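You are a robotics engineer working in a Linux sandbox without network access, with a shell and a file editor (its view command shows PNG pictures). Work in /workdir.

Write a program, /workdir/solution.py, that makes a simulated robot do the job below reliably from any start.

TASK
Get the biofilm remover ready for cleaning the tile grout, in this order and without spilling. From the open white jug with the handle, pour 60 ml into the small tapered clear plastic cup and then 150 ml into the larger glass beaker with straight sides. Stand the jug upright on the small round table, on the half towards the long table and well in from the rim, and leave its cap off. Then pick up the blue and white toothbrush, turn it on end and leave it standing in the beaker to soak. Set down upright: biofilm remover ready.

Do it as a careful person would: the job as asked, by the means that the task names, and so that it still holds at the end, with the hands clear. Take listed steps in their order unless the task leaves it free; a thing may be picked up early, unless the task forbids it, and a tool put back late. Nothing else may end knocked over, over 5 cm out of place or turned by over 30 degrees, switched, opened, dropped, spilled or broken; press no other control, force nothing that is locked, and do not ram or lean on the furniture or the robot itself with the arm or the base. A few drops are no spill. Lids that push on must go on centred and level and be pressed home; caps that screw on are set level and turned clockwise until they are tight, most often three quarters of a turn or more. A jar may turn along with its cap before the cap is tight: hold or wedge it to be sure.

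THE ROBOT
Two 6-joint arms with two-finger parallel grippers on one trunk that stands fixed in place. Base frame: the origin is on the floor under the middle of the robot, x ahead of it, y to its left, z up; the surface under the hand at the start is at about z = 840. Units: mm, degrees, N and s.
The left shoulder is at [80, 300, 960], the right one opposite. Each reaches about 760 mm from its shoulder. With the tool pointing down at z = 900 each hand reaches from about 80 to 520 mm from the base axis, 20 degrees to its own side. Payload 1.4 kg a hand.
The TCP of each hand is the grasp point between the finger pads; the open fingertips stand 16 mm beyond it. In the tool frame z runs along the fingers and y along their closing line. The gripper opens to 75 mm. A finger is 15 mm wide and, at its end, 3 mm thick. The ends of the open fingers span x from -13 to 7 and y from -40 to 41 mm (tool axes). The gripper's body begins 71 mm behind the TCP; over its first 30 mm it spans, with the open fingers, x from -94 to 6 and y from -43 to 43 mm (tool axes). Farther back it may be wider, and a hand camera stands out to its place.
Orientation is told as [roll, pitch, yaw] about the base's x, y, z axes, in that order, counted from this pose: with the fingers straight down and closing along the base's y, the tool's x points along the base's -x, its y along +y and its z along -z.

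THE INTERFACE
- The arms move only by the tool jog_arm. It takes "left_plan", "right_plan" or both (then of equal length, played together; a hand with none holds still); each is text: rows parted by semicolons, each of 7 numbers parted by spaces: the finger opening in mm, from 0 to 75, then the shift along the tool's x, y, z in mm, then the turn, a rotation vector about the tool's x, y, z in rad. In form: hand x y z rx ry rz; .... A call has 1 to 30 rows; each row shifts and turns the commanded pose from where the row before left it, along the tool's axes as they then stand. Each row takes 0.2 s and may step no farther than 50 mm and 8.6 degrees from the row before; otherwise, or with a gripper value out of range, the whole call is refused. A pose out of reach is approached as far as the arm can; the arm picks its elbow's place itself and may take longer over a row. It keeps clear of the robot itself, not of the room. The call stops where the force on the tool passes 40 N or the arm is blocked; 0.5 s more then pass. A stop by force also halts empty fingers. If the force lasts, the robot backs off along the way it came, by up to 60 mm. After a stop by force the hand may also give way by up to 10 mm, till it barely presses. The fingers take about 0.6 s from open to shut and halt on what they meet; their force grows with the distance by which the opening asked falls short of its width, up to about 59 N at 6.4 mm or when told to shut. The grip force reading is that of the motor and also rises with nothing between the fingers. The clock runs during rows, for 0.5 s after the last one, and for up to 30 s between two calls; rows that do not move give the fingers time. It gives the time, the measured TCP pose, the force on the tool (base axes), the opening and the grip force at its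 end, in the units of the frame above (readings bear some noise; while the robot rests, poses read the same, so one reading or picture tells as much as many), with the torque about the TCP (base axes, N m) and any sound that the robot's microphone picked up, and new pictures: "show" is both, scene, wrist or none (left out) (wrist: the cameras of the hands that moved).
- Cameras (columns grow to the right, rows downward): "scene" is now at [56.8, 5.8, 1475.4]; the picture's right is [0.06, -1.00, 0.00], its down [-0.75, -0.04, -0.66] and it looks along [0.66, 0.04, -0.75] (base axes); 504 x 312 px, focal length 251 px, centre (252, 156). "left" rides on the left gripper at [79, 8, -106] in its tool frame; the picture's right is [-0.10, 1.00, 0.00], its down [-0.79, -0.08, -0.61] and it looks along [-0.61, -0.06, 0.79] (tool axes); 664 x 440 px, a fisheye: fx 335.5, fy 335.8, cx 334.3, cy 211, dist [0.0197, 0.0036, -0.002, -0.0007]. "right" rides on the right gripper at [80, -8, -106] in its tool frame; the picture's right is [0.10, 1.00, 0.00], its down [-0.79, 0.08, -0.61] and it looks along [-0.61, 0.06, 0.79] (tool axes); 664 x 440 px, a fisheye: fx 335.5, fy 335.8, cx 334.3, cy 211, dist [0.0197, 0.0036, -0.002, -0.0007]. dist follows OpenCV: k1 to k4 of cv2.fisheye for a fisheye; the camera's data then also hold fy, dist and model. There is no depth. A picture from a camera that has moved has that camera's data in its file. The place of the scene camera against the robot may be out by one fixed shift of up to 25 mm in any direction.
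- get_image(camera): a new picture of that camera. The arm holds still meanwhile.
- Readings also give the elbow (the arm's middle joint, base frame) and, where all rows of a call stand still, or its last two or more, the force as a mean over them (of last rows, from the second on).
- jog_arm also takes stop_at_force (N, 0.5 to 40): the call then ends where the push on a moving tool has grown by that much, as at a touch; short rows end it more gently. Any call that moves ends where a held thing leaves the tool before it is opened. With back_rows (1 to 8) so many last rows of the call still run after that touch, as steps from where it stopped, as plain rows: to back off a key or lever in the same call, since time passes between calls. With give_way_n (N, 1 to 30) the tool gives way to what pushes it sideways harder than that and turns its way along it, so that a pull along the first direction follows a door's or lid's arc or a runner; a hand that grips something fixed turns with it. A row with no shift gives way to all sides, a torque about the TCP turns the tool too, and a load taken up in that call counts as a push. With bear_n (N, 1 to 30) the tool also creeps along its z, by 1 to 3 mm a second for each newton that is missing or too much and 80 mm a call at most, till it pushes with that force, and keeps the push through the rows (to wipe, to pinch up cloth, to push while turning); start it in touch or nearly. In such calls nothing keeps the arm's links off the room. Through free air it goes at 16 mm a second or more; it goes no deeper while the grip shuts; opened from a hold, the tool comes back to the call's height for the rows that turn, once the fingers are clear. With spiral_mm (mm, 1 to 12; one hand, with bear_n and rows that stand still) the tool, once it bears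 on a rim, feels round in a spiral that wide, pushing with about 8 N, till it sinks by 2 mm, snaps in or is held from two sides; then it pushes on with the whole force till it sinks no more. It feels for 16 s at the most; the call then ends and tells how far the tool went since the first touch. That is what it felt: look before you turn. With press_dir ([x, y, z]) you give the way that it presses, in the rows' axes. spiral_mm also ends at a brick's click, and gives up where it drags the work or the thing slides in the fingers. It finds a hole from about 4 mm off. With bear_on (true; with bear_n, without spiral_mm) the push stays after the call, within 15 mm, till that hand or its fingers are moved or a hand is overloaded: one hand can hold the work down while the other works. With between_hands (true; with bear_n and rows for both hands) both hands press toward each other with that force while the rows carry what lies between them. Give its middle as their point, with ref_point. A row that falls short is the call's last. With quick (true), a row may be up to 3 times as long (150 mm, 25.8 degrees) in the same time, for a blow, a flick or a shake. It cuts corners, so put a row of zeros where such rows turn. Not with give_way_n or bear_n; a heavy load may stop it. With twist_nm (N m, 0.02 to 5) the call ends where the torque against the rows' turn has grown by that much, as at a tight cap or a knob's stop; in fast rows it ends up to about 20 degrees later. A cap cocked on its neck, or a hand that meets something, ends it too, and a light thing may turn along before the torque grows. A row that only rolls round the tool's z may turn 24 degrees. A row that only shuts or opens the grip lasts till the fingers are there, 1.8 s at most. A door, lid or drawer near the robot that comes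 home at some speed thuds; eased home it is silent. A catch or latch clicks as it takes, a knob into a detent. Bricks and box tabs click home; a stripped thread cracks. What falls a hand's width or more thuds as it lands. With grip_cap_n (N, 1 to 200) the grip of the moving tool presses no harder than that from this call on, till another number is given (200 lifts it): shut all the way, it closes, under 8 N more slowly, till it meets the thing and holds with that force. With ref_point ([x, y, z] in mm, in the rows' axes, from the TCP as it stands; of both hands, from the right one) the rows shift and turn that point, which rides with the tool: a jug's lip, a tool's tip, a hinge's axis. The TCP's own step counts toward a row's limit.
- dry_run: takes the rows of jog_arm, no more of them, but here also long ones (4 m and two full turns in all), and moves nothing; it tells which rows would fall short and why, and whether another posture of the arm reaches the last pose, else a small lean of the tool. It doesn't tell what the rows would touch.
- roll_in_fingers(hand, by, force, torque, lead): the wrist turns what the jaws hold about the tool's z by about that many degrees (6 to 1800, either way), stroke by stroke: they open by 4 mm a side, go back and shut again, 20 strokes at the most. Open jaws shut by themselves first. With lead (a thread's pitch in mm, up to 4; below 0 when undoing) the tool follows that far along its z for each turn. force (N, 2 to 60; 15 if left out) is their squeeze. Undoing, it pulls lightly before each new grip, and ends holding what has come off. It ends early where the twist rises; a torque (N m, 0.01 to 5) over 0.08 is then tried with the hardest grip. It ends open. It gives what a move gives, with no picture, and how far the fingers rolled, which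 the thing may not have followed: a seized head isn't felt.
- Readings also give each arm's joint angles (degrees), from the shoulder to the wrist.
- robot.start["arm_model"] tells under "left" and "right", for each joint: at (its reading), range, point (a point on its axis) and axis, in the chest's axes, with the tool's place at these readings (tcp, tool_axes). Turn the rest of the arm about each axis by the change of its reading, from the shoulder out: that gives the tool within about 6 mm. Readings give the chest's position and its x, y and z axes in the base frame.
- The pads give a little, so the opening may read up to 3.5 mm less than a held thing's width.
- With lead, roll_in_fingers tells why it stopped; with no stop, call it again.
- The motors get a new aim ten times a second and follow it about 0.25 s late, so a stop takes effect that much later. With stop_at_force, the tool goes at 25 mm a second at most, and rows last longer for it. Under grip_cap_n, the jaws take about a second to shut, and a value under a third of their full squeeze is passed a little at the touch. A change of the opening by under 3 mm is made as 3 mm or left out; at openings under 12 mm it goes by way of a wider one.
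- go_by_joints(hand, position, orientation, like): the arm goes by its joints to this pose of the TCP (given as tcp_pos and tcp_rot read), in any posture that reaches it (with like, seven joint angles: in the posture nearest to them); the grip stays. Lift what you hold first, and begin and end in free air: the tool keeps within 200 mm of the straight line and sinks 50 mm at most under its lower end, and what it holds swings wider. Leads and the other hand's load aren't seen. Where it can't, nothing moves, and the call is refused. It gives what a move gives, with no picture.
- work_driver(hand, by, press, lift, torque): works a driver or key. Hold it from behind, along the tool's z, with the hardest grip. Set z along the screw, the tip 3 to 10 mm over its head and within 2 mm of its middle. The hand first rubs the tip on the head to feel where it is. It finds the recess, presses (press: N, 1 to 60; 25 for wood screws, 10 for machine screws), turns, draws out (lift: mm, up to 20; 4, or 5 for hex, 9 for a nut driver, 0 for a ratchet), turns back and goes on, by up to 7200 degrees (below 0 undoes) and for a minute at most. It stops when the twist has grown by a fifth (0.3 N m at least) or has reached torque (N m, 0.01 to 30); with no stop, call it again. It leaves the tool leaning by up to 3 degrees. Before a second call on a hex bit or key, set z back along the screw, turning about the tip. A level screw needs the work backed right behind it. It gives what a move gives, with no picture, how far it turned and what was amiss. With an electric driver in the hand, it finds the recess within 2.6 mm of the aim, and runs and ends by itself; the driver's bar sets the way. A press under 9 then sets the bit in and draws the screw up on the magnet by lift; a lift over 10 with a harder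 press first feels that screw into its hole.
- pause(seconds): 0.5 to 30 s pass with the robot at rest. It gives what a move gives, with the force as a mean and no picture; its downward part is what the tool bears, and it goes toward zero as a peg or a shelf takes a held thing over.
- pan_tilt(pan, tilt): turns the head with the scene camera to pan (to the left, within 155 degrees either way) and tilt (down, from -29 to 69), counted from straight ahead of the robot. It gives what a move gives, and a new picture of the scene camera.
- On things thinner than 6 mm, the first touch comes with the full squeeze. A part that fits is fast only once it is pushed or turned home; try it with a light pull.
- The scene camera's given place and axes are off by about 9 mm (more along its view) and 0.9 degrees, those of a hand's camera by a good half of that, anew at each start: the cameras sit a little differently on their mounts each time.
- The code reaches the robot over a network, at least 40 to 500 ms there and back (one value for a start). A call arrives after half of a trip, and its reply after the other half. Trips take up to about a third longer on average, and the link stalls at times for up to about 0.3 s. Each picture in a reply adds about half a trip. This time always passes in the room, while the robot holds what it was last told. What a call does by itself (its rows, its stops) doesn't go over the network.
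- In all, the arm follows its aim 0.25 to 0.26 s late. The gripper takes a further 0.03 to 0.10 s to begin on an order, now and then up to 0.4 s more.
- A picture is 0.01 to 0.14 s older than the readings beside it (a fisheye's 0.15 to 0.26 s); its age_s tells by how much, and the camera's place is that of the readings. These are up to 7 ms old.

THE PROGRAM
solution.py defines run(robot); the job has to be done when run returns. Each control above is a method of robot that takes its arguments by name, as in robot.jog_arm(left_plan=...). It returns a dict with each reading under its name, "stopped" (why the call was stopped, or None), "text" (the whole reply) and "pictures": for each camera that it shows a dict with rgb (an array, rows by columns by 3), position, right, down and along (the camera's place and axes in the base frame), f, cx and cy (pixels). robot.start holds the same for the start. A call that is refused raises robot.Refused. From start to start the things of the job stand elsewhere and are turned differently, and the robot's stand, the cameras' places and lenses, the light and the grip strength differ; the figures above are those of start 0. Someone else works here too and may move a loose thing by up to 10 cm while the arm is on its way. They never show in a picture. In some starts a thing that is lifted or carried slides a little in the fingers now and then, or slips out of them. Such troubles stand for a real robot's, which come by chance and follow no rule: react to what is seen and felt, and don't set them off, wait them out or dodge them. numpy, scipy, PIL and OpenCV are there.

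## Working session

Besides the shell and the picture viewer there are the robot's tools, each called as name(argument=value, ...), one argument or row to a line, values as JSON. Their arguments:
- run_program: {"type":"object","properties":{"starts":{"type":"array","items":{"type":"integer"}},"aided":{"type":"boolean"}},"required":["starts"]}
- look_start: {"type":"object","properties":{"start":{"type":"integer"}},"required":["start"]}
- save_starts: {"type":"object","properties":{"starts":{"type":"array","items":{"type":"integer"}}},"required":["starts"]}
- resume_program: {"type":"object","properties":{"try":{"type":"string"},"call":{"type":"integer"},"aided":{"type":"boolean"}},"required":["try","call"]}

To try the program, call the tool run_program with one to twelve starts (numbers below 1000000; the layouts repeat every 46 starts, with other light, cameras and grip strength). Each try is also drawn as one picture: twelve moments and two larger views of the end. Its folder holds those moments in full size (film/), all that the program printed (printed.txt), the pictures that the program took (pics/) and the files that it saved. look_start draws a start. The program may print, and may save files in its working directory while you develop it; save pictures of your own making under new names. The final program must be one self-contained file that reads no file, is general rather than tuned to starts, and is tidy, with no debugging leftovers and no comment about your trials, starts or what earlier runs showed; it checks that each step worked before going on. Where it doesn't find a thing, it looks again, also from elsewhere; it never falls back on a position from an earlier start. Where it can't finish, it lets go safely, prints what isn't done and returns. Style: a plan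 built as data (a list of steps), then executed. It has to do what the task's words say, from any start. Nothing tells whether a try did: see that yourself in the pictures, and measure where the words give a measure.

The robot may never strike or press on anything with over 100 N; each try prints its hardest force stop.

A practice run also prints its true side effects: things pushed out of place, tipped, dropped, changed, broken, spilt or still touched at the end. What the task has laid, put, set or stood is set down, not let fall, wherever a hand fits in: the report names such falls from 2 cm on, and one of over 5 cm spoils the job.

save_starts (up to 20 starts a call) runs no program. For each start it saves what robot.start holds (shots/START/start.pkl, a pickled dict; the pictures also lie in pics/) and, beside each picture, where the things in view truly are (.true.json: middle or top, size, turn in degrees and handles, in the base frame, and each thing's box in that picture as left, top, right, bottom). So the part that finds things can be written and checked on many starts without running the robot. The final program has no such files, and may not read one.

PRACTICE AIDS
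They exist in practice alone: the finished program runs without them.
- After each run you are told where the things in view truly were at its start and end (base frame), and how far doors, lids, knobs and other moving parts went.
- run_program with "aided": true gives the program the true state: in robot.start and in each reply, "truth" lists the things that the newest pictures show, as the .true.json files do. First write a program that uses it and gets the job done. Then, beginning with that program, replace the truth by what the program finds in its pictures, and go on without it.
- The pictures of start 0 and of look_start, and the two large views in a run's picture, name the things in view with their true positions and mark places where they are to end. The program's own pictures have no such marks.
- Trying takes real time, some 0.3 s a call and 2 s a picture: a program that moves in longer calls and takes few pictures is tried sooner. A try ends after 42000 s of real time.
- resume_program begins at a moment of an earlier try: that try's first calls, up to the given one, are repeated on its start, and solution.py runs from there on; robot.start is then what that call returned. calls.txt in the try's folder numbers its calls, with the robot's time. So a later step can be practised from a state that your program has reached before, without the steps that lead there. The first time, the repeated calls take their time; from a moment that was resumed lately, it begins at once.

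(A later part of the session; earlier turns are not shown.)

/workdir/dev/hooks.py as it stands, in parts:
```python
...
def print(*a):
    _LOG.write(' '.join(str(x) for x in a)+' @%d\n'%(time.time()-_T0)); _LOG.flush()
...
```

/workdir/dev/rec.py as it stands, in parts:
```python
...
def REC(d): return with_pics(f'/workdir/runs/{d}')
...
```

```bash
cd /workdir; for f in mk.sh hooks.py aid1.py pourx.py mock2.py env.py rec.py pics.py held.py plan6.py t_cal.py t_find2.py; do echo "#### $f"; cat dev/$f; done
```

```text
#### mk.sh
#!/bin/bash
# mk.sh WATCHDOG extra.py...   builds solution.py with dev hooks
cd /workdir; W=$1; shift
(cat src/[a-z]_*.py; echo; echo "WATCHDOG=$W"; cat dev/hooks.py; for f in "$@"; do cat dev/$f; done) > solution.py
#### hooks.py


# ======================= development hooks (never in the final program)
import os, sys, time, pickle, threading, traceback
_wd=threading.Timer(WATCHDOG,lambda: os._exit(3)); _wd.daemon=True; _wd.start()
_T0=time.time(); _LOG=open('log.txt','w'); _REC=[]
np.set_printoptions(precision=1,suppress=True,linewidth=200)
def print(*a):
    _LOG.write(' '.join(str(x) for x in a)+' @%d\n'%(time.time()-_T0)); _LOG.flush()
TRUE=dict(pail=None,jug='biofilm remover jug',beaker='lab beaker',cup='dosing cup',brush='toothbrush',cap='jug cap')
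class Spy:
    def __init__(s,robot):
        s._r=robot; s.start=robot.start; s.Refused=robot.Refused; s.n=0; s.truth={}; s.seen={}; s.eat(robot.start); s.job=None; pickle.dump(robot.start,open('start.pkl','wb'))
    def eat(s,r):
        for t in r.get('truth') or []: s.truth[t['name']]=t; s.seen[t['name']]=s.n
    def __getattr__(s,name):
        f=getattr(s._r,name)
        def call(**k):
            s.n+=1
            assert s.n<1500
            try: r=f(**k)
            except s.Refused as e:
                _REC.append(dict(n=s.n,call=name,args=k,refused=str(e),stack=[])); print('%3d REFUSED'%s.n,name,e,k if name!='jog_arm' else ''); raise
            s.eat(r); s.last=r
            st=[x.name for x in traceback.extract_stack()[:-1] if x.name not in('<module>','call','run','_run')][-5:]
            rec={kk:v for kk,v in r.items() if kk not in('pictures','text')}; rec.update(n=s.n,call=name,args=k,stack=st,real=time.time()-_T0)
            j=s.job
            if j is not None: rec.update(places=dict(j.places),table=j.table,error={a.hand:a.error for a in(j.left,j.right)},grip=j.load and j.load.grip,brush_grip=j.brush_grip,tag=getattr(j,'tag',None))
            _REC.append(rec)
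            if s.n%4==0: s.dump()
            h=k.get('hand') or k.get('camera') or ('left' if 'left_plan' in k else 'right'); h=h if h!='scene' else 'right'
            if 'time_s' not in r: print('%3d %s %s'%(s.n,name,k),'/'.join(st[-4:])); return r
            print('%3d t=%.1f %s %s'%(s.n,r['time_s'],name,h),'/'.join(st[-3:]),r[h+'_tcp_pos'],'w',r[h+'_width'],'F',r[h+'_force'],('STOPPED '+str(r['stopped'])) if r.get('stopped') else '')
            return r
        return call
    def dump(s): pickle.dump(_REC,open('rec.pkl','wb'))
def true_pose(spy,name):
    if name=='pail': return on_table(np.array(spy.truth['pail handle']['pivot'])),rz(0)
    t=spy.truth[TRUE[name]]
    return on_table(t['centre']),rz(t['yaw']+180*(name=='jug'))
def true_jug(spy,R0):
    t=spy.truth[TRUE['jug']]; c=np.array(t['centre']); hv=np.array(t['handles'][0])-c
    def res(w):
        R=turn(w)@R0
        return np.r_[R@[-28.5,0,84]-hv,1.5*wrap(bearing(-R[:,0])-t['yaw']),1.5*(math.degrees(math.acos(min(1,R[2,2])))-t['tilt'])]
    R=turn(least_squares(res,np.zeros(3)+1e-2).x)@R0
    return c-R@[0,0,98],R
_init=Job.__init__
def _init2(s,robot): _init(s,robot); robot.job=s
Job.__init__=_init2
_move=Load.move
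def _move2(s,jug,borne=1.0):
    try: return _move(s,jug,borne)
    finally:
        p=s.pose; print('      load err',p[0]-jug[0],turn_of(p[1]@jug[1].T),'dq',joints('right',s.arm.read)[0]-joints('right',s.arm.as_read(compose(jug,s.grip)))[0],'borne',borne)
Load.move=_move2
_run=run
def run(robot):
    spy=Spy(robot)
    try: _run(spy)
    except BaseException: print('## EXC',traceback.format_exc())
    finally: spy.dump(); print('## END')
#### aid1.py
def first_look(s):
    s.robot.get_image(camera='scene')
    s.places={n:true_pose(s.robot,n) for n in TRUE}; s.table=(s.places['beaker'][0]+[72,-228,0],rz(45))
def refind(s,name,view):
    if s.robot.seen.get(TRUE[name])!=s.robot.n: s.robot.get_image(camera='scene')
    old=s.places[name]; s.places[name]=true_pose(s.robot,name); t=s.robot.truth[TRUE[name]]
    print('## refind',name,'moved',s.places[name][0]-old[0],'%.0f'%wrap(heading_of(s.places[name])-heading_of(old)),'tilt',t['tilt'],'err',[turn_of(a.error[1]) for a in(s.left,s.right)],s.right.error[0])
    return np.linalg.norm(s.places[name][0]-old[0])
def close_look(s,name): return refind(s,name,s.right.picture())<20
def see_load(s):
    s.right.picture(); j=true_jug(s.robot,s.load.pose[1]); g=compose(invert(j),s.right.pose)
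    print('## grip true-ish',g[0],turn_of(g[1]@s.load.grip[1].T))
    if np.linalg.norm(g[0]-s.load.grip[0])<45: s.load.grip=g
def align(s,name,stance):
    s.right.picture(); j=true_jug(s.robot,s.load.pose[1]); p=s.load.pose
    print('## align lip true-goal',place(j,lip_on_jug(stance.side))-stance.lip,'true-est',place(j,lip_on_jug(stance.side))-place(p,lip_on_jug(stance.side)),turn_of(j[1]@p[1].T),'side',stance.side,'hd %.0f'%stance.heading)
Job.first_look,Job.refind,Job.close_look,Job.see_load,Job.align=first_look,refind,close_look,see_load,align
Job.dose=lambda s,*a: None
Job.watch_height=70
#### pourx.py
def dose(s,name,amount,heading,side):
    vessel=posts_of(name,s.places[name])[0]; posts=s.posts(); cloud=load_cloud(s.load.grip)
    def at(t,up=0):
        st=pouring_stance(vessel,heading,side,t,cloud,posts).raised(up); s.tag=(name,t); s.bring(st)
        j=true_jug(s.robot,s.load.pose[1]); print('## tilt',t,'lip err',place(j,lip_on_jug(side))-st.lip,'lip z %.0f'%(st.lip[2]-840),'true tilt',s.robot.truth[TRUE['jug']]['tilt'])
    def watch(sec):
        t0=s.right.time
        for _ in range(12):
            v=s.left.picture(True); print('## stir %.3f t %.1f'%(g.stir(v),v.time))
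            if s.left.time-t0>sec: break
        s.right.picture()
    at(42,12); s.left.picture(); s.see_load()
    t=57 if s.onset is None else s.onset-5
    at(t-3,6); s.see_load(); at(t)
    v=s.left.picture(); p,sc=locate(v,THINGS[name],s.places[name],30); print('## gauge',p[0]-s.places[name][0],'%.2f'%sc,'dist %.0f'%np.linalg.norm(v.pose[0]-p[0]))
    g=Gauge(v,THINGS[name],p); g.stir(s.left.picture()); s.right.picture()
    for _ in range(16):
        t+=2; at(t); st=g.stir(s.left.picture()); print('## stir %.3f'%st)
        if 0.015<st<0.07: st=g.stir(s.left.picture(True)); print('## stir %.3f'%st)
        if st>0.07 or t>=85: break
    if name=='cup':
        watch(2.5); at(t-8); watch(1.3); at(t+0.5); watch(2.5); at(t-8); watch(1.3); s.onset=t+1
    else:
        watch(3); at(t+2); watch(3); at(t-6); watch(1.3); at(t+3); watch(4.5); at(t-6); watch(1.3)
    s.tag=None
def after(s):
    for name in('cup','beaker'):
        for h in(55,90,130,190):
            try: s.travel(s.left,plan_watch(posts_of(name,s.places[name])[0],s.right.cloud(),s.posts(),h)); s.tag=(name,'after',h); s.left.picture()
            except Trouble as e: print('## no view',e)
    s.tag=None; s.travel(s.left,PARK['left'])
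def pick(s): Job.watch_height=(60,90,130,60,90,150,110)[int(abs(s.robot.start["right_tcp_pos"][0]*10+s.robot.start["left_tcp_pos"][2]*10))%7]; print('## watch',Job.watch_height)
Job.dose=dose
PLAN.insert(5,('after',after,())); PLAN.insert(0,('pick',pick,()))
#### mock2.py
"""kinematic stand-in with things attached to the hand; catches exceptions and endless loops"""
import sys,pickle,json,copy,importlib.util,os,glob
sys.path.insert(0,'/workdir/dev')
exec(open('/workdir/src/a_kin.py').read())
def rpy(r): return rz(r[2])@ry(r[1])@rx(r[0])@FINGERS_DOWN
class Refused(Exception): pass
class Mock:
    Refused=Refused
    def __init__(s,st):
        s.start=pickle.load(open(f'/workdir/shots/{st}/start.pkl','rb')); th={}
        for c in ['scene','left','right']:
            for t in json.load(open(f'/workdir/shots/{st}/pics/000_{c}.true.json'))['things']: th.setdefault(t['name'],t)
        b=th['lab beaker']['centre']; th.setdefault('jug cap',dict(name='jug cap',centre=[b[0]-27,b[1]-329,851],yaw=0,tilt=0))
        s.start['truth']=list(th.values()); s.d=copy.deepcopy(s.start); s.th={t['name']:t for t in s.d['truth']}; s.held=None
        s.cmd={h:(np.array(s.d[h+'_tcp_pos']),rpy(s.d[h+'_tcp_rot'])) for h in('left','right')}; s.open={'left':75,'right':75}
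        s.P={n:(np.array(s.th[n]['centre']),rz(s.th[n]['yaw'])) for n in('biofilm remover jug','toothbrush')}
    def out(s,cam=None):
        for h in s.cmd:
            p=s.cmd[h]; w=s.open[h]
            if h=='right':
                if w<5 and not s.held:
                    n=min(s.P,key=lambda n:np.linalg.norm(s.P[n][0]-p[0])-60*(n[0]=='b')*(p[0][2]>900)+200*(n[0]=='b')*(p[0][2]<900)); s.held=(n,compose(invert(p),s.P[n]),14 if n[0]=='t' else 34 if p[0][2]>1000 else 60)
                if w>=5: s.held=None
                if s.held:
                    n,rel,w=s.held
                    if w==60:
                        q0=q=joints(h,p)[0]
                        for _ in range(6): q=q0+9*give(h,q,place(rel,[0,0,-43]))
                        lo,hi=0,1
                        for k in np.linspace(1,0,41):
                            p=chain(h,q0+k*(q-q0))[0]
                            if place(compose(p,rel),[0,0,-98])[2]>839: break
                    c,R=s.P[n]=compose(p,rel)
                    s.th[n].update(centre=list(c),handles=[list(c+R@[28.5,0,84])],yaw=bearing(R[:,0]),tilt=math.degrees(math.acos(min(1,R[2,2]))))
            s.d[h+'_tcp_pos']=[round(float(x),1) for x in p[0]]; s.d[h+'_tcp_rot']=list(Rotation.from_matrix(p[1]@FINGERS_DOWN).as_euler('xyz',degrees=True)); s.d[h+'_width']=w; s.d[h+'_finger_force']=59*bool(s.held)
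        s.d['time_s']+=1; r=dict(s.d); r['stopped']=None; r['pictures']={}
        if cam:
            pic=dict(s.start['pictures'][cam])
            if cam!='scene':
                t0=(np.array(s.start[cam+'_tcp_pos']),rpy(s.start[cam+'_tcp_rot'])); t=(np.array(s.d[cam+'_tcp_pos']),rpy(s.d[cam+'_tcp_rot']))
                c=compose(t,compose(invert(t0),(np.array(pic['position']),np.array([pic['right'],pic['down'],pic['along']]).T)))
                pic.update(position=c[0],right=c[1][:,0],down=c[1][:,1],along=c[1][:,2],rgb=np.full_like(pic['rgb'],90))
            r['pictures'][cam]=pic
        return r
    def jog_arm(s,left_plan=None,right_plan=None,**k):
        for h,pl in (('left',left_plan),('right',right_plan)):
            if not pl: continue
            rows=pl.split(';'); assert len(rows)<=30
            for row in rows:
                v=np.array(row.split(),float); assert np.linalg.norm(v[1:4])<=50 and np.linalg.norm(v[4:])<=0.1501,row
                s.cmd[h]=compose(s.cmd[h],(v[1:4],turn(np.degrees(v[4:])))); s.open[h]=v[0]
                if ease(h,s.cmd[h])<-1: print('MOCK out of reach',h,s.cmd[h][0].round(),joints(h,s.cmd[h]))
        return s.out('left' if k.get('show') else None)
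    def go_by_joints(s,hand,position,orientation,**k):
        s.cmd[hand]=(np.array(position),rpy(orientation)); return s.out()
    def pause(s,**k): return s.out()
    def get_image(s,camera): return {k:v for k,v in s.out(camera).items() if k in('stopped','truth','pictures')}
    def pan_tilt(s,**k): return s.out('scene')
if __name__=='__main__':
  for st in sys.argv[1:]:
    os.makedirs('/tmp/mock'+st,exist_ok=True); os.chdir('/tmp/mock'+st)
    sp=importlib.util.spec_from_file_location('sol','/workdir/solution.py'); m=importlib.util.module_from_spec(sp); sp.loader.exec_module(m)
    m.run(Mock(int(st))); t=open('log.txt').read(); print(st,t[t.index('## EXC'):][-700:] if '## EXC' in t else 'OK '+t.split('\n')[-3][:12]+t.split('\n')[-2])
#### env.py
import sys,glob,time,json,pickle,os; sys.path.insert(0,'/workdir/dev')
exec(''.join(open(f).read() for f in sorted(glob.glob('/workdir/src/[a-f]_*.py'))))
from cam import load; from lay import layout
def V(path,opening=75):
    v=View(load(path))
    for h in ('left','right'):
        if path.endswith(h+'.png'): v.cover(h,opening)
    return v
def bgr(v): return np.clip(v.rgb[:,:,::-1],0,255).astype(np.uint8).copy()
def dots(im,uv,col=(0,255,0),sc=1,r=1):
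    for p in np.reshape(uv,(-1,2)):
        if np.abs(p).max()<5000: cv2.circle(im,(int((p[0]+.5)*sc*16),int((p[1]+.5)*sc*16)),int(r*16),col,-1,cv2.LINE_AA,4)
def sheet(ims,nc,path='/workdir/dev/g.png',sc=1):
    h=max(i.shape[0] for i in ims); w=max(i.shape[1] for i in ims)
    ims=[cv2.copyMakeBorder(i,0,h-i.shape[0],0,w-i.shape[1],0) for i in ims]
    while len(ims)%nc: ims.append(ims[0]*0)
    g=np.vstack([np.hstack(ims[i:i+nc]) for i in range(0,len(ims),nc)])
    cv2.imwrite(path,g if sc==1 else cv2.resize(g,None,fx=sc,fy=sc,interpolation=cv2.INTER_AREA))
np.set_printoptions(precision=1,suppress=True,linewidth=170)
#### rec.py
exec(open('/workdir/dev/env.py').read())
TRUE=dict(jug='biofilm remover jug',beaker='lab beaker',cup='dosing cup',brush='toothbrush',cap='jug cap')
from cam import with_pics
def REC(d): return with_pics(f'/workdir/runs/{d}')
def rpy(r): return rz(r[2])@ry(r[1])@rx(r[0])@FINGERS_DOWN
def readpose(r,h): return np.array(r[h+'_tcp_pos']),rpy(r[h+'_tcp_rot'])
def tr(r,n):
    for t in r.get('truth') or []:
        if t['name']==TRUE.get(n,n): return t
def true_jug(t,R0):
    c=np.array(t['centre']); hv=np.array(t['handles'][0])-c
    def res(w):
        R=turn(w)@R0
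        return np.r_[R@[-28.5,0,84]-hv,1.5*wrap(bearing(-R[:,0])-t['yaw']),1.5*(math.degrees(math.acos(min(1,R[2,2])))-t['tilt'])]
    R=turn(least_squares(res,np.zeros(3)+1e-2).x)@R0
    return c-R@[0,0,98],R
def RV(d,n,R=None):
    """view of call n with the pose that the program believed, and the record"""
    R=R or REC(d); r=[x for x in R if x['n']==n][0]; cam=r['pic'][:-4].split('_')[-1]; v=View(load(r['pic']))
    if cam!='scene':
        last=[x for x in R if x['n']<=n and 'time_s' in x][-1]; v.read=readpose(last,cam); v.pivot=v.read[0]; v.cover(cam,last[cam+'_width'])
        v.mount=compose(invert(v.read),v.reported); v.pose=compose(compose(v.read,r['error'][cam]),v.mount); v.time=last['time_s']
    return v,r
def truths(R,n):
    T={}
    for x in R:
        if x['n']<=n:
            for t in x.get('truth') or []: T[t['name']]=t
    out={k:(on_table(T[v]['centre']),rz(T[v]['yaw']+180*(k=='jug'))) for k,v in TRUE.items() if v in T}
    if 'pail handle' in T: out['pail']=(on_table(T['pail handle']['pivot']),rz(0))
    return out
def show(im,v,thing,pose,col=(0,255,0),sc=1,r=.7):
    eye=place(invert(pose),v.pose[0]); o=thing.outline(eye)
    if len(o): dots(im,v.project(place(pose,o[:,:3])),col,sc,r)
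    else: dots(im,v.project(place(pose,thing.marks(eye)[0][1])),col,sc,r)
def crop(im,uv,w=100,h=None):
    h=h or w; u,v=np.clip(uv,[w,h],[im.shape[1]-w,im.shape[0]-h]).astype(int); return im[v-h:v+h,u-w:u+w].copy()
#### pics.py
"""pics.py ncol scale run:filter[:cam] ...  -> dev/g.png"""
exec(open('/workdir/dev/rec.py').read())
nc,sc=int(sys.argv[1]),float(sys.argv[2]); ims=[]
for a in sys.argv[3:]:
    d,f,*c=a.split(':')
    for r in REC(d):
        if 'pic' in r and (f=='' or any(x in r['stack'] or x==str(r['n']) for x in f.split(','))) and (not c or c[0] in r['pic'].split('/')[-1]):
            im=cv2.imread(r['pic']); cv2.putText(im,'%s %d %s %s'%(d[4:],r['n'],r['pic'][-9:-4],'/'.join(r['stack'][-3:])),(3,16),0,0.55,(0,255,255),2); ims.append(im)
sheet(ims,nc,sc=sc); print(len(ims))
#### held.py
exec(open('/workdir/dev/rec.py').read())
class Back(Thing):
    round=False
    def outline(self, eye):
        arc = [(-49.5, 18, z) for z in (10,127)]
        parts=[]
        for b in (-1,1):
            e,n=flanks(tube([(-49.5,18*b,10),(-49.5,18*b,127)],14,4),eye); parts.append(e[n[:,1]*b>0])
        e,n=flanks(tube([(-49.5,-18,127),(-49.5,18,127)],14,2),eye); parts.append(e[n[:,2]>0])
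        return np.vstack(parts)
BACK=Back()
def in_hand(view,jug,centre):
    spread=np.array([8,2.5,9,1.5,4,1.5])
    def poses(sets):
        t=turn(sets[:,3:]); return place(jug,centre+sets[:,:3]-t@centre),jug[1]@t
    def score(sets,sigma): return likeness(view,BACK,*poses(sets),sigma,True)-0.004*np.square(sets/spread).sum(1)
    sets=np.random.default_rng(0).standard_normal((1500,6))*spread; sets[0]=0
    found=[]
    for st in sets[np.argsort(-score(sets,4.5))[:3]]:
        st=refine(lambda s:score(s,3.2),st,spread/2.5,5,120)[0]
        found.append(refine(lambda s:score(s,1.0),st,spread/8,6,120))
    b,val=max(found,key=lambda f:f[1]); p,r=poses(b[None]); return (p[0],r[0]),val,b
if __name__=='__main__':
  ims=[]
  for s in (0,1,2,5,8,10,12,13,14,15):
    d='024_start%d'%s; R=REC(d); L=[r for r in R if 'pic' in r and 'see_load' in r['stack']]
    for k,r in enumerate(L):
        v,_=RV(d,r['n'],R); v.open[:]=1; v.open[385:]=0; tool=compose(v.pose,invert(v.mount)); 
        if k==0 or r['grip'][0][2]==110: g=r['grip']; 
        t0=time.time(); j,val,b=in_hand(v,compose(tool,invert(g)),g[0]); dt=time.time()-t0
        g=compose(invert(j),tool); tj=true_jug(tr(r,'jug'),j[1])
        if k%3==0: print(s,r['n'],r.get('tag'),'%.2f'%val,'grip',g[0],turn_of(g[1]@aim(0,13).T),'est-true lip',place(j,NECK)-place(tj,NECK),'rot',turn_of(j[1]@tj[1].T),'%.2fs'%dt)
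        if k in(0,8) and len(ims)<12: im=bgr(v); show(im,v,BACK,j,r=1.2); ims.append(im)
  sheet(ims,4,sc=.7)
#### plan6.py
exec(open('/workdir/dev/env.py').read())
def onset(side): return float(np.interp(abs(side),[0,20,40,60,80,100],[54.2,55.5,59.2,65.3,72.9,79.7]))
def proom(P,c):
    z=P[:,2]-840; r=np.interp(z,[0,140,150,186,187],[91,100,108,108,0]); return np.min(np.hypot(*(P[:,:2]-c).T)-r)
def best(L,grip,cup,sides):
    P={'beaker':(on_table(L['beaker']),rz(0)),'cup':(on_table(cup),rz(0)),'cap':(on_table(L['cap']),rz(0)),'brush':(on_table(L['tb']),rz(L['tby']))}
    low=[p for n,q in P.items() for p in posts_of(n,q)]; cloud=load_cloud(grip); out=[]
    for side in sides:
        for hd in radial(on_table(cup))+np.arange(-56,45,3):
            S=[]
            for t in (onset(side)-6,onset(side)+1,onset(side)+6):
                s=Stance(on_table(cup,68+26)-BACK*towards(hd),hd,side,t); s=s.raised(max(0,12-headroom(place(s.pose(),cloud),low,9,2.0))); S.append(s)
            sp=min(ease('right',compose(s.pose(),grip)) for s in S); fr=min(proom(place(s.pose(),cloud),L['pail']) for s in S)
            out.append((S[1].lip[2]-840+10*max(0,4-sp)+10*max(0,10-fr),side,hd,sp,fr))
    return min(out)
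for s in (2,6,8,9,13,14,19,26,27,30,32,33,34,36,39,42,44):
    L=layout(s); row=[]
    for d,z,dip,BACK in ((16,110,13,0),(16,122,0,0),(32,122,0,0),(16,122,0,6),(16,126,-5,0)): row.append('%3.0f s%3d h%3.0f e%3.0f f%2.0f'%best(L,(np.array([d-63.5,0,z]),aim(0,dip)),L['cup'],range(50,101,10)))
    print('%2d'%s,' | '.join(row),flush=True)
#### t_cal.py
exec(open('/workdir/dev/rec.py').read())
def fitcam(v,T,names,sp=(8,8,8,1.5,1.5,1.5)):
    sp=np.array(sp,float); c=on_table(T['jug'][0],50)
    def score(sets,sig):
        R=turn(sets[:,3:]); tot=0
        for n,w in names.items(): tot=tot+w*likeness(v,THINGS[n],c+sets[:,:3]+R@(T[n][0]-c),R@T[n][1],sig,True)
        return tot
    sets=np.random.default_rng(0).standard_normal((1500,6))*sp*[2,2,1,.5,.5,.5]; b=sets[np.argmax(score(sets,3.2))]
    b=refine(lambda s:score(s,2.2),b,sp*.7,6)[0]; b,val=refine(lambda s:score(s,1.0),b,sp*.4,10)
    R=turn(b[3:]); M=(c+b[:3]-R@c,R); old=v.pose; v.pose=compose(invert(M),v.pose); return v.pose[0]-old[0],turn_of(v.pose[1]@old[1].T),val
def spacing(v,table):
    p=v.ground(plank_marks(v)[0]); p=p[inside(table,p)>10][:,:2]; best=[]
    for az in np.arange(60,68,.1):
        a=p@[np.sin(np.radians(az)),-np.cos(np.radians(az))]
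        for k in np.arange(68,82,.1): best.append((abs(np.exp(2j*np.pi*a/k).mean()),az,k))
    return np.array(max(best))*[100,1,1]
ims=[]
for d in sys.argv[1:]:
    R=REC(d); r=[x for x in R if x['call']=='pan_tilt'][0]; sv,_=RV(d,r['n'],R); T=truths(R,r['n']); table=(T['beaker'][0]+[72,-228,0],rz(45))
    L=[RV(d,x['n'],R)[0] for x in R if 'pic' in x and 'survey' in x['stack'] and x['pic'].endswith('left.png')][1:]
    for v in L: v.pose=v.reported; level_by_planks(v,table,3.5)
    a=fitcam(sv,T,dict(jug=1,brush=.5,cap=.5,cup=.5),(8,8,8,.7,.7,.7)); b=fitcam(L[0],T,dict(jug=1,brush=.5,beaker=1,cup=1))
    print(d[4:],'scene',a[0],a[1],spacing(sv,table),'left',b[0],b[1],'%.2f'%b[2],spacing(L[0],table))
    for v,sc in((sv,3),(L[0],1.6)):
        im=cv2.resize(bgr(v),None,fx=sc,fy=sc,interpolation=cv2.INTER_CUBIC)
        for n in THINGS: show(im,v,THINGS[n],T[n],sc=sc,r=1)
        ims.append(crop(im,v.project(on_table(T['pail'][0]*.3+.7*T['jug'][0],70))*sc,300,250))
sheet(ims[:6],3)
#### t_find2.py
exec(open('/workdir/dev/rec.py').read())
STEP={'pail':12,'jug':12,'beaker':5,'cup':5,'brush':7,'cap':7}
ims=[]; E={}
for d in sys.argv[1:]:
    R=REC(d); r=[x for x in R if x['call']=='pan_tilt'][0]; sv,_=RV(d,r['n'],R); T=truths(R,r['n']); table,_=find_table(sv)
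    L=[RV(d,x['n'],R)[0] for x in R if 'pic' in x and 'survey' in x['stack'] and x['pic'].endswith('left.png')]
    L+=[RV(d,x['n'],R)[0] for x in R if 'pic' in x and 'see_jug' in x['stack'] and x['pic'].endswith('right.png')][:1]
    for v in L: v.pose=v.reported; q=level_by_planks(v,table,3.5)
    for k,v in enumerate([sv]+L):
      e={}; im=bgr(v)
      for name in ('brush','jug','cap','pail','beaker','cup')[:4 if k==0 else 6]:
        th=THINGS[name]; s=T[name][0]+block((-45,45),(-45,45),(0,0),STEP[name])[::2]; p,val=search([v],th,s,[heading_of(T[name])],STEP[name]); e[name]=(p[0]-T[name][0])[:2]; show(im,v,th,p)
        E.setdefault((k,name),[]).append(np.r_[e[name]-(e['brush'] if name!='brush' else 0),val*100])
      if d in sys.argv[1:3]: ims.append(im)
for k,v in E.items(): v=np.array(v); m=np.median(v,0); print(k,m,'mad',1.5*np.median(np.abs(v-m),0))
sheet(ims,4,sc=.75)
```

View /workdir/start0/pics/000_scene.png

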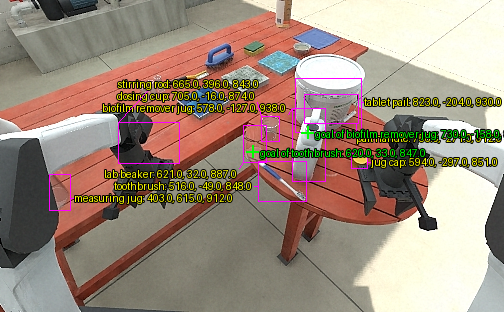

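```bash
cd /workdir; ls runs | tail -30; cat dev/cam.py dev/lay.py; cat runs/024_start12/log.txt | cut -c1-200 | head -60
```

```text
018_start19
019_start28
020_start12
020_start19
020_start20
021_start0
021_start12
021_start31
021_start33
021_start5
021_start8
022_start0
022_start12
022_start31
022_start33
022_start5
022_start8
023_start33
024_start0
024_start1
024_start10
024_start12
024_start13
024_start14
024_start15
024_start2
024_start3
024_start5
024_start8
024_start9
import json,cv2,numpy as np
from scipy.spatial.transform import Rotation as Rot
def load(path):
    d=json.load(open(path[:-4]+'.json')); d['rgb']=cv2.imread(path)[:,:,::-1].copy(); return d
def project(d,P):
    Q=(np.asarray(P,float)-d['position'])@np.array([d['right'],d['down'],d['along']]).T
    if d.get('model')=='fisheye':
        r=np.hypot(Q[...,0],Q[...,1])+1e-9; t=np.arctan2(r,Q[...,2]); k=d['dist']
        s=t*(1+k[0]*t**2+k[1]*t**4+k[2]*t**6+k[3]*t**8)/r
    else: s=1/Q[...,2]
    return np.stack([d['cx']+d['f']*s*Q[...,0],d['cy']+d.get('fy',d['f'])*s*Q[...,1]],-1)
def sample(d,P,img=None):
    uv=project(d,P).astype(np.float32)
    return cv2.remap(d['rgb'] if img is None else img,uv[...,0],uv[...,1],cv2.INTER_CUBIC)
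import glob,pickle
def with_pics(d):
    """recorded calls, each with 'pic' (path) where it took a picture"""
    rec=pickle.load(open(d+'/rec.pkl','rb')); pics=[p for p in sorted(glob.glob(d+'/pics/*.png')) if not p.split('/')[-1].startswith('000')]
    pics.sort(key=lambda p:int(p.split('/')[-1].split('_')[0])); k=0
    for r in rec:
        if (r['call'] in('get_image','pan_tilt') or r['args'].get('show')) and not r.get('refused') and k<len(pics): r['pic']=pics[k]; k+=1
    return rec
import json,numpy as np
def layout(s):
    th={}
    for c in ['scene','left','right']:
        for t in json.load(open(f'/workdir/shots/{s}/pics/000_{c}.true.json'))['things']: th.setdefault(t['name'],t)
    B=np.array(th['lab beaker']['centre'][:2]); j=th['biofilm remover jug']
    return dict(beaker=B,cup=np.array(th['dosing cup']['centre'][:2]),jug=np.array(j['centre'][:2]),hd=(j['yaw']+360)%360-180,
      pail=B+[202,-236],centre=B+[10,-289],cap=B+[-27,-329],tb=np.array(th['toothbrush']['centre'][:2]),tby=th['toothbrush']['yaw'],all=th)
## pick @0
## watch 110 @0
## look over the table @0
  1 t=1.2 jog_arm left survey/follow/play [343.1, 298.4, 1014.3] w 75.1 F [-1.3, -0.2, -2.8]  @1
  2 t=2.4 jog_arm left travel/follow/play [301.2, 380.5, 1029.8] w 75.1 F [4.3, 0.2, 2.6]  @3
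  3 t=3.6 jog_arm right survey/follow/play [347.0, -301.6, 1010.3] w 75.1 F [-2.1, 0.2, -4.5]  @4
  4 t=5.8 jog_arm right travel/follow/play [250.4, -520.8, 1028.0] w 75.1 F [-0.1, 2.1, -1.7]  @7
  5 t=7.0 pan_tilt right _run_module_as_main/_run_code/survey [250.4, -520.8, 1028.0] w 75.1 F [1.3, -2.2, 0.8]  @9
  6 get_image {'camera': 'scene'} _run_module_as_main/_run_code/survey/first_look @10
  7 t=10.4 jog_arm left travel/follow/play [558.7, 74.8, 1005.9] w 75.1 F [-12.5, 3.3, -5.6]  @14
  8 get_image {'camera': 'left'} _run_code/survey/look/picture @15
  9 t=12.5 jog_arm left travel/follow/play [504.2, -11.2, 996.6] w 75.1 F [6.4, -5.4, 3.0]  @19
 10 get_image {'camera': 'left'} _run_code/survey/look/picture @20
 11 t=16.6 jog_arm left travel/follow/play [299.4, 379.6, 1025.6] w 75.1 F [0.2, -1.0, -1.7]  @26
## pick up the jug @26
 12 t=21.4 jog_arm right travel/follow/play [422.6, -196.5, 1024.7] w 75.1 F [1.4, -1.5, 0.8]  @33
 13 get_image {'camera': 'right'} see_jug/look_at/look/picture @34
## refind jug moved [0. 0. 0.] 0 tilt 0 err [array([ 0.9, -2.2, -1.7]), array([ 1.9, -0.2, -0.5])] [-3.3  0.  -3.7] @35
 14 t=23.5 jog_arm right travel/follow/play [432.1, -198.9, 958.6] w 75.1 F [3.1, 0.7, 0.5]  @37
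 15 t=24.5 jog_arm right grasp_jug/follow/play [451.8, -184.8, 943.0] w 75.1 F [-3.6, -0.3, 2.8]  @39
 16 t=25.3 jog_arm right grasp_jug/settle/play [455.7, -183.7, 945.7] w 75.1 F [-3.7, -0.2, 0.6]  @40
 17 get_image {'camera': 'right'} take_jug/grasp_jug/close_look/picture @42
## refind jug moved [0. 0. 0.] 0 tilt 0 err [array([ 0.9, -2.2, -1.7]), array([ 1.9, -0.2, -0.5])] [-3.3  0.  -3.7] @42
 18 t=26.3 jog_arm right shift/follow/play [468.2, -175.9, 948.8] w 75.1 F [-4.3, -0.4, 0.3]  @44
 19 t=27.1 jog_arm right grasp_jug/settle/play [468.0, -175.4, 948.3] w 75.1 F [-0.4, -0.6, 2.1]  @46
 20 t=27.9 jog_arm right grasp_jug/settle/play [468.5, -175.5, 946.7] w 75.1 F [-0.4, 0.4, 1.8]  @47
 21 t=29.5 jog_arm right shift/follow/play [527.5, -136.8, 945.3] w 75.1 F [-7.7, -2.6, 0.7]  @50
 22 t=31.0 jog_arm right grasp_jug/grip/play [528.0, -137.1, 945.7] w 60.8 F [-3.0, -1.9, 0.4]  @53
 23 get_image {'camera': 'right'} take_jug/grasp_jug/see_load/picture @54
## grip true-ish [-18.8  -0.7 109.7] [-0.2 -0.7  0. ] @54
 24 t=32.1 go_by_joints right _move2/move/jump [529.7, -135.6, 995.7] w 60.8 F [-1.0, -0.3, -12.8]  @56
      load err [4.2 2.6 5.5] [ 0.6 -1.3 -0. ] dq [ 0.1  0.   0.2 -1.7  0.1  0.3] borne 1.0 @56
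 25 get_image {'camera': 'right'} take_jug/carry/see_load/picture @58
## grip true-ish [-18.4  -1.2 113.8] [-1.1 -0.9 -0. ] @58
## pour 60 ml into the cup @58
 26 t=36.3 jog_arm left travel/follow/play [681.8, 115.7, 957.7] w 75.1 F [5.6, -1.1, 2.8]  @67
 27 get_image {'camera': 'left'} _run_module_as_main/_run_code/pour/picture @68
## refind cup moved [0. 0. 0.] 0 tilt 0 err [array([ 0.9, -2.2, -1.7]), array([ 1.9, -0.2, -0.5])] [-3.3  0.  -3.7] @68
 28 t=37.3 go_by_joints right _move2/move/jump [529.3, -138.4, 990.6] w 60.8 F [-0.6, 0.4, -5.8]  @70
      load err [-2.5 -0.4  0. ] [-0.2  0.7  0. ] dq [ 0.  -0.3 -0.3  1.4 -0.  -0. ] borne 1.0 @70
 29 get_image {'camera': 'right'} pour/carry/see_load/picture @72
## grip true-ish [-18.9  -1.5 113.4] [1.1 0.2 0. ] @72
 30 t=38.4 go_by_joints right _move2/move/jump [550.0, -152.2, 983.3] w 60.8 F [-9.1, -2.9, -6.1]  @74
      load err [-3.1 -3.5 -6.7] [-0.4  0.8 -0.6] dq [-0.   0.2  0.5  0.1  0.6 -0. ] borne 1.0 @74
 31 get_image {'camera': 'right'} pour/carry/see_load/picture @77
## grip true-ish [-16.5   0.1 113.1] [-0.   0.2 -0.8] @77
 32 t=39.5 go_by_joints right _move2/move/jump [580.0, -156.2, 990.8] w 60.8 F [-7.4, -4.0, -9.8]  @79
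      load err [-1.2 -0.9  1.4] [-0.2  0.2 -0. ] dq [ 0.  -0.3 -0.2  0.7  0.1 -0.1] borne 1.0 @79
 33 get_image {'camera': 'right'} pour/carry/see_load/picture @81
## grip true-ish [-15.2   0.9 112.7] [ 0.4 -0.2 -0.4] @81
 34 t=40.7 go_by_joints right _move2/move/jump [614.9, -161.8, 987.4] w 60.8 F [-7.9, -5.4, -8.2]  @86
      load err [-1.4  0.5 -1.4] [0.1 0.4 0.3] dq [-0.  -0.1  0.1  0.4 -0.4  0.2] borne 1.0 @86
 35 get_image {'camera': 'right'} pour/carry/see_load/picture @88
## grip true-ish [-14.6   2.  111.4] [-0.9  0.6  0.8] @88
 36 t=41.8 go_by_joints right _move2/move/jump [618.5, -153.2, 989.3] w 60.8 F [-2.1, -3.4, -8.1]  @91
      load err [-2.7 -1.5 -1.2] [-0.6  0.8  0.1] dq [ 0.  -0.  -0.   0.9 -0.1 -0.3] borne 1.0 @91
 37 get_image {'camera': 'right'} pour/carry/see_load/picture @92
## grip true-ish [-13.9   0.5 112. ] [ 0.  -0.4 -0.7] @92
 38 t=42.9 go_by_joints right _move2/move/jump [625.9, -138.3, 979.8] w 60.8 F [-9.6, -5.6, -9.5]  @94
      load err [-0.1  0.7 -1.1] [-0.2  0.5  0.5] dq [ 0.1  0.1 -0.   0.5 -0.4 -0.1] borne 1.0 @94
```

```bash
cd /workdir; python3 dev/pics.py 4 0.75 024_start12:5,8,10,13,17,23,27,37; python3 - <<'E'
exec(open('/workdir/dev/rec.py').read())
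for s in (0,1,2,5,8,10,12,13,14,15):
    R=REC('024_start%d'%s); t=open('/workdir/runs/024_start%d/log.txt'%s).read().split('\n')
    print(s,t[1],len(R),[ (r['n'],r['tag']) for r in R if r.get('tag') and 'after' in r['tag'] and 'pic' in r][:8])
E
```

```text
8
0 ## watch 110 @0 136 []
1 ## watch 60 @0 144 []
2 ## watch 60 @0 119 []
5 ## watch 130 @0 136 []
8 ## watch 150 @0 164 []
10 ## watch 130 @0 128 []
12 ## watch 110 @0 128 []
13 ## watch 130 @0 128 []
14 ## watch 90 @0 132 []
15 ## watch 60 @0 128 []
```

View /workdir/dev/g.png

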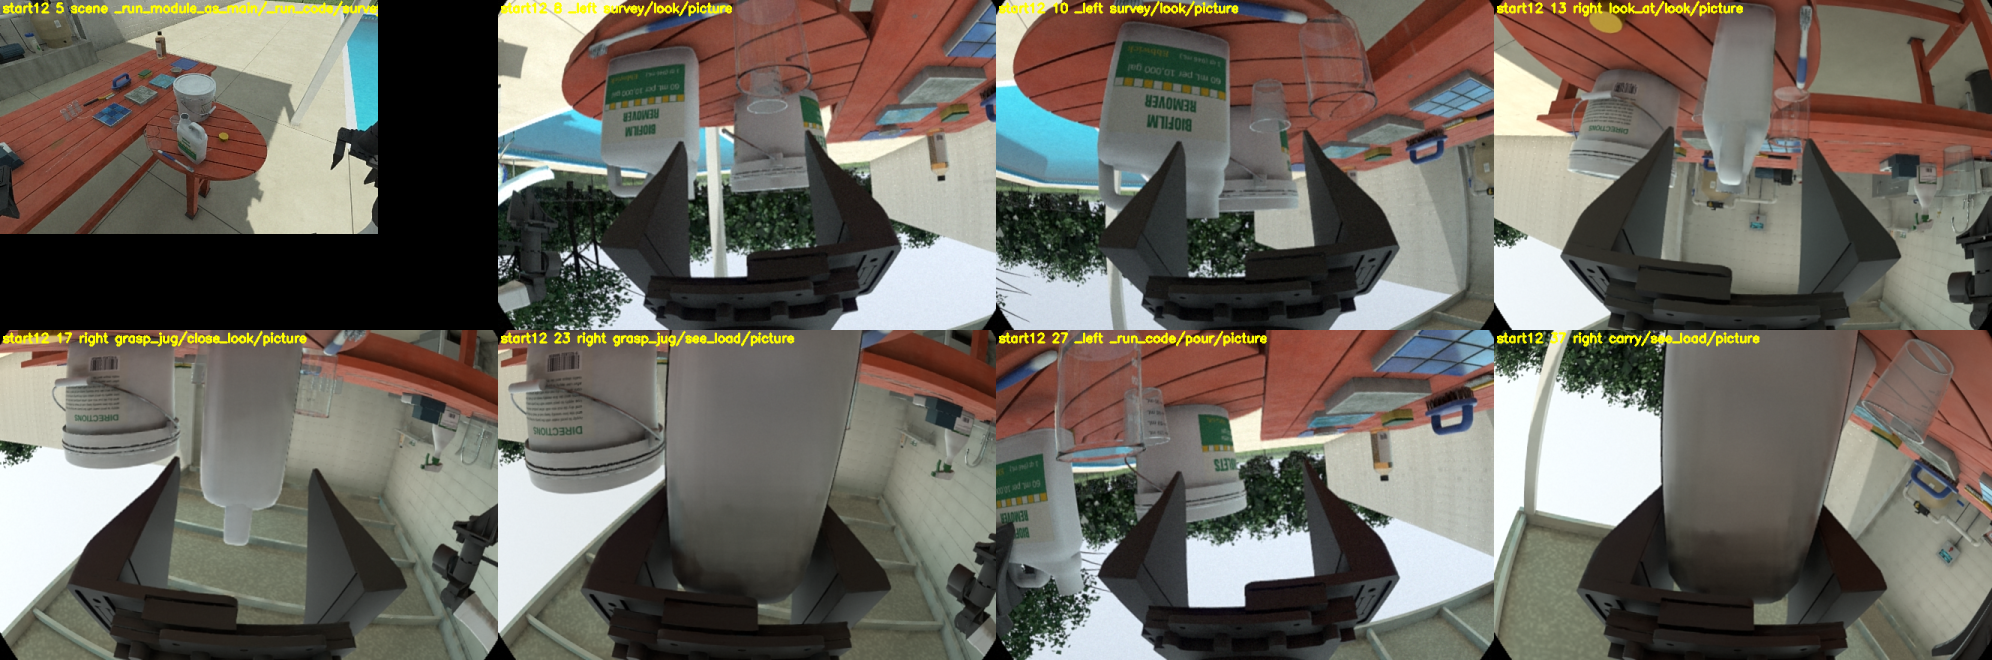

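```bash
cd /workdir; cat dev/lz.py; python3 - <<'E'
exec(open('/workdir/dev/rec.py').read())
for s in (8,10,12):
    R=REC('024_start%d'%s)
    print(s,[ (r['n'],r['tag'][0][0],r['tag'][1]) for r in R if r.get('tag') and 'pic' in r and 'left' in r['pic']])
E
tail -5 runs/024_start8/log.txt | cut -c1-200; cat runs/024_start8/printed.txt | tail -20; ls runs/024_start8
```

```text
"""lz.py vessel k run... : first and last k crops for several runs"""
exec(open('/workdir/dev/rec.py').read())
name=sys.argv[1]; k=int(sys.argv[2]); ims=[]
for d in sys.argv[3:]:
    d='024_start'+d if d.isdigit() else d; R=REC(d)
    L=[r for r in R if 'pic' in r and r['pic'].endswith('left.png') and r.get('tag') and r['tag'][0]==name and r['tag'][1]!=42]
    v,r=RV(d,L[0]['n'],R); pose,sc=locate(v,THINGS[name],r['places'][name],30)
    for r in L[:1]+[L[i] for i in eval(os.environ.get('IDX','range(-k,0)'))]:
        v,_=RV(d,r['n'],R); uv=v.project(pose[0]+THINGS[name].height*.55*UP); h=int(THINGS[name].height*.95*335/np.linalg.norm(pose[0]-v.pose[0]))
        im=cv2.resize(crop(bgr(v),uv,int(h*.7),h)[::-1,::-1],(238,340),interpolation=cv2.INTER_CUBIC)
        cv2.putText(im,'%s %d %s h%.0f d%.0f'%(d[9:],r['n'],r['tag'][1],v.pose[0][2]-pose[0][2],np.linalg.norm((v.pose[0]-pose[0])[:2])),(3,16),0,0.5,(0,255,255),2); ims.append(im)
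sheet(ims,k+1)
8 [(62, 'c', 42), (67, 'c', 57), (68, 'c', 57), (71, 'c', 59), (73, 'c', 61), (75, 'c', 63), (76, 'c', 63), (77, 'c', 63), (78, 'c', 63), (81, 'c', 55), (82, 'c', 55), (85, 'c', 63.5), (86, 'c', 63.5), (87, 'c', 63.5), (90, 'c', 55), (91, 'c', 55), (112, 'b', 42), (117, 'b', 59), (118, 'b', 59), (121, 'b', 61), (123, 'b', 63), (125, 'b', 65), (127, 'b', 67), (129, 'b', 69), (131, 'b', 71), (133, 'b', 73), (135, 'b', 75), (137, 'b', 77), (138, 'b', 77), (139, 'b', 77), (140, 'b', 77), (141, 'b', 77), (144, 'b', 79), (145, 'b', 79), (146, 'b', 79), (147, 'b', 79), (150, 'b', 71), (151, 'b', 71), (154, 'b', 80), (155, 'b', 80), (156, 'b', 80), (157, 'b', 80), (158, 'b', 80), (159, 'b', 80), (162, 'b', 71), (163, 'b', 71)]
10 [(49, 'c', 42), (54, 'c', 57), (55, 'c', 57), (58, 'c', 59), (60, 'c', 61), (62, 'c', 63), (64, 'c', 65), (66, 'c', 67), (68, 'c', 69), (70, 'c', 71), (72, 'c', 73), (73, 'c', 73), (74, 'c', 73), (75, 'c', 73), (78, 'c', 65), (79, 'c', 65), (82, 'c', 73.5), (83, 'c', 73.5), (84, 'c', 73.5), (87, 'c', 65), (88, 'c', 65), (109, 'b', 42), (114, 'b', 69), (115, 'b', 69), (118, 'b', 71), (120, 'b', 73), (122, 'b', 75), (124, 'b', 77), (125, 'b', 77), (126, 'b', 77), (127, 'b', 77), (128, 'b', 77)]
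12 [(42, 'c', 42), (47, 'c', 57), (48, 'c', 57), (51, 'c', 59), (53, 'c', 61), (55, 'c', 63), (57, 'c', 65), (59, 'c', 67), (61, 'c', 69), (63, 'c', 71), (65, 'c', 73), (67, 'c', 75), (69, 'c', 77), (70, 'c', 77), (71, 'c', 77), (72, 'c', 77), (75, 'c', 69), (76, 'c', 69), (79, 'c', 77.5), (80, 'c', 77.5), (81, 'c', 77.5), (84, 'c', 69), (85, 'c', 69), (106, 'b', 42), (111, 'b', 73), (112, 'b', 73), (115, 'b', 75), (117, 'b', 77), (119, 'b', 79), (120, 'b', 79), (121, 'b', 79), (122, 'b', 79), (123, 'b', 79), (126, 'b', 81), (127, 'b', 81), (128, 'b', 81)]
162 t=145.4 jog_arm left dose/watch/picture [599.2, 68.5, 954.9] w 75.1 F [-0.2, -0.6, 1.2]  @5167
## stir 0.023 t 145.2 @5167
163 t=146.4 jog_arm left dose/watch/picture [599.2, 68.5, 954.8] w 75.1 F [0.6, -0.1, 0.1]  @5313
## stir 0.000 t 146.2 @5314
164 get_image {'camera': 'right'} pour/dose/watch/picture @5349
calls.txt
film
film.png
log.txt
pics
printed.txt
rec.pkl
solution.py
start.pkl
```

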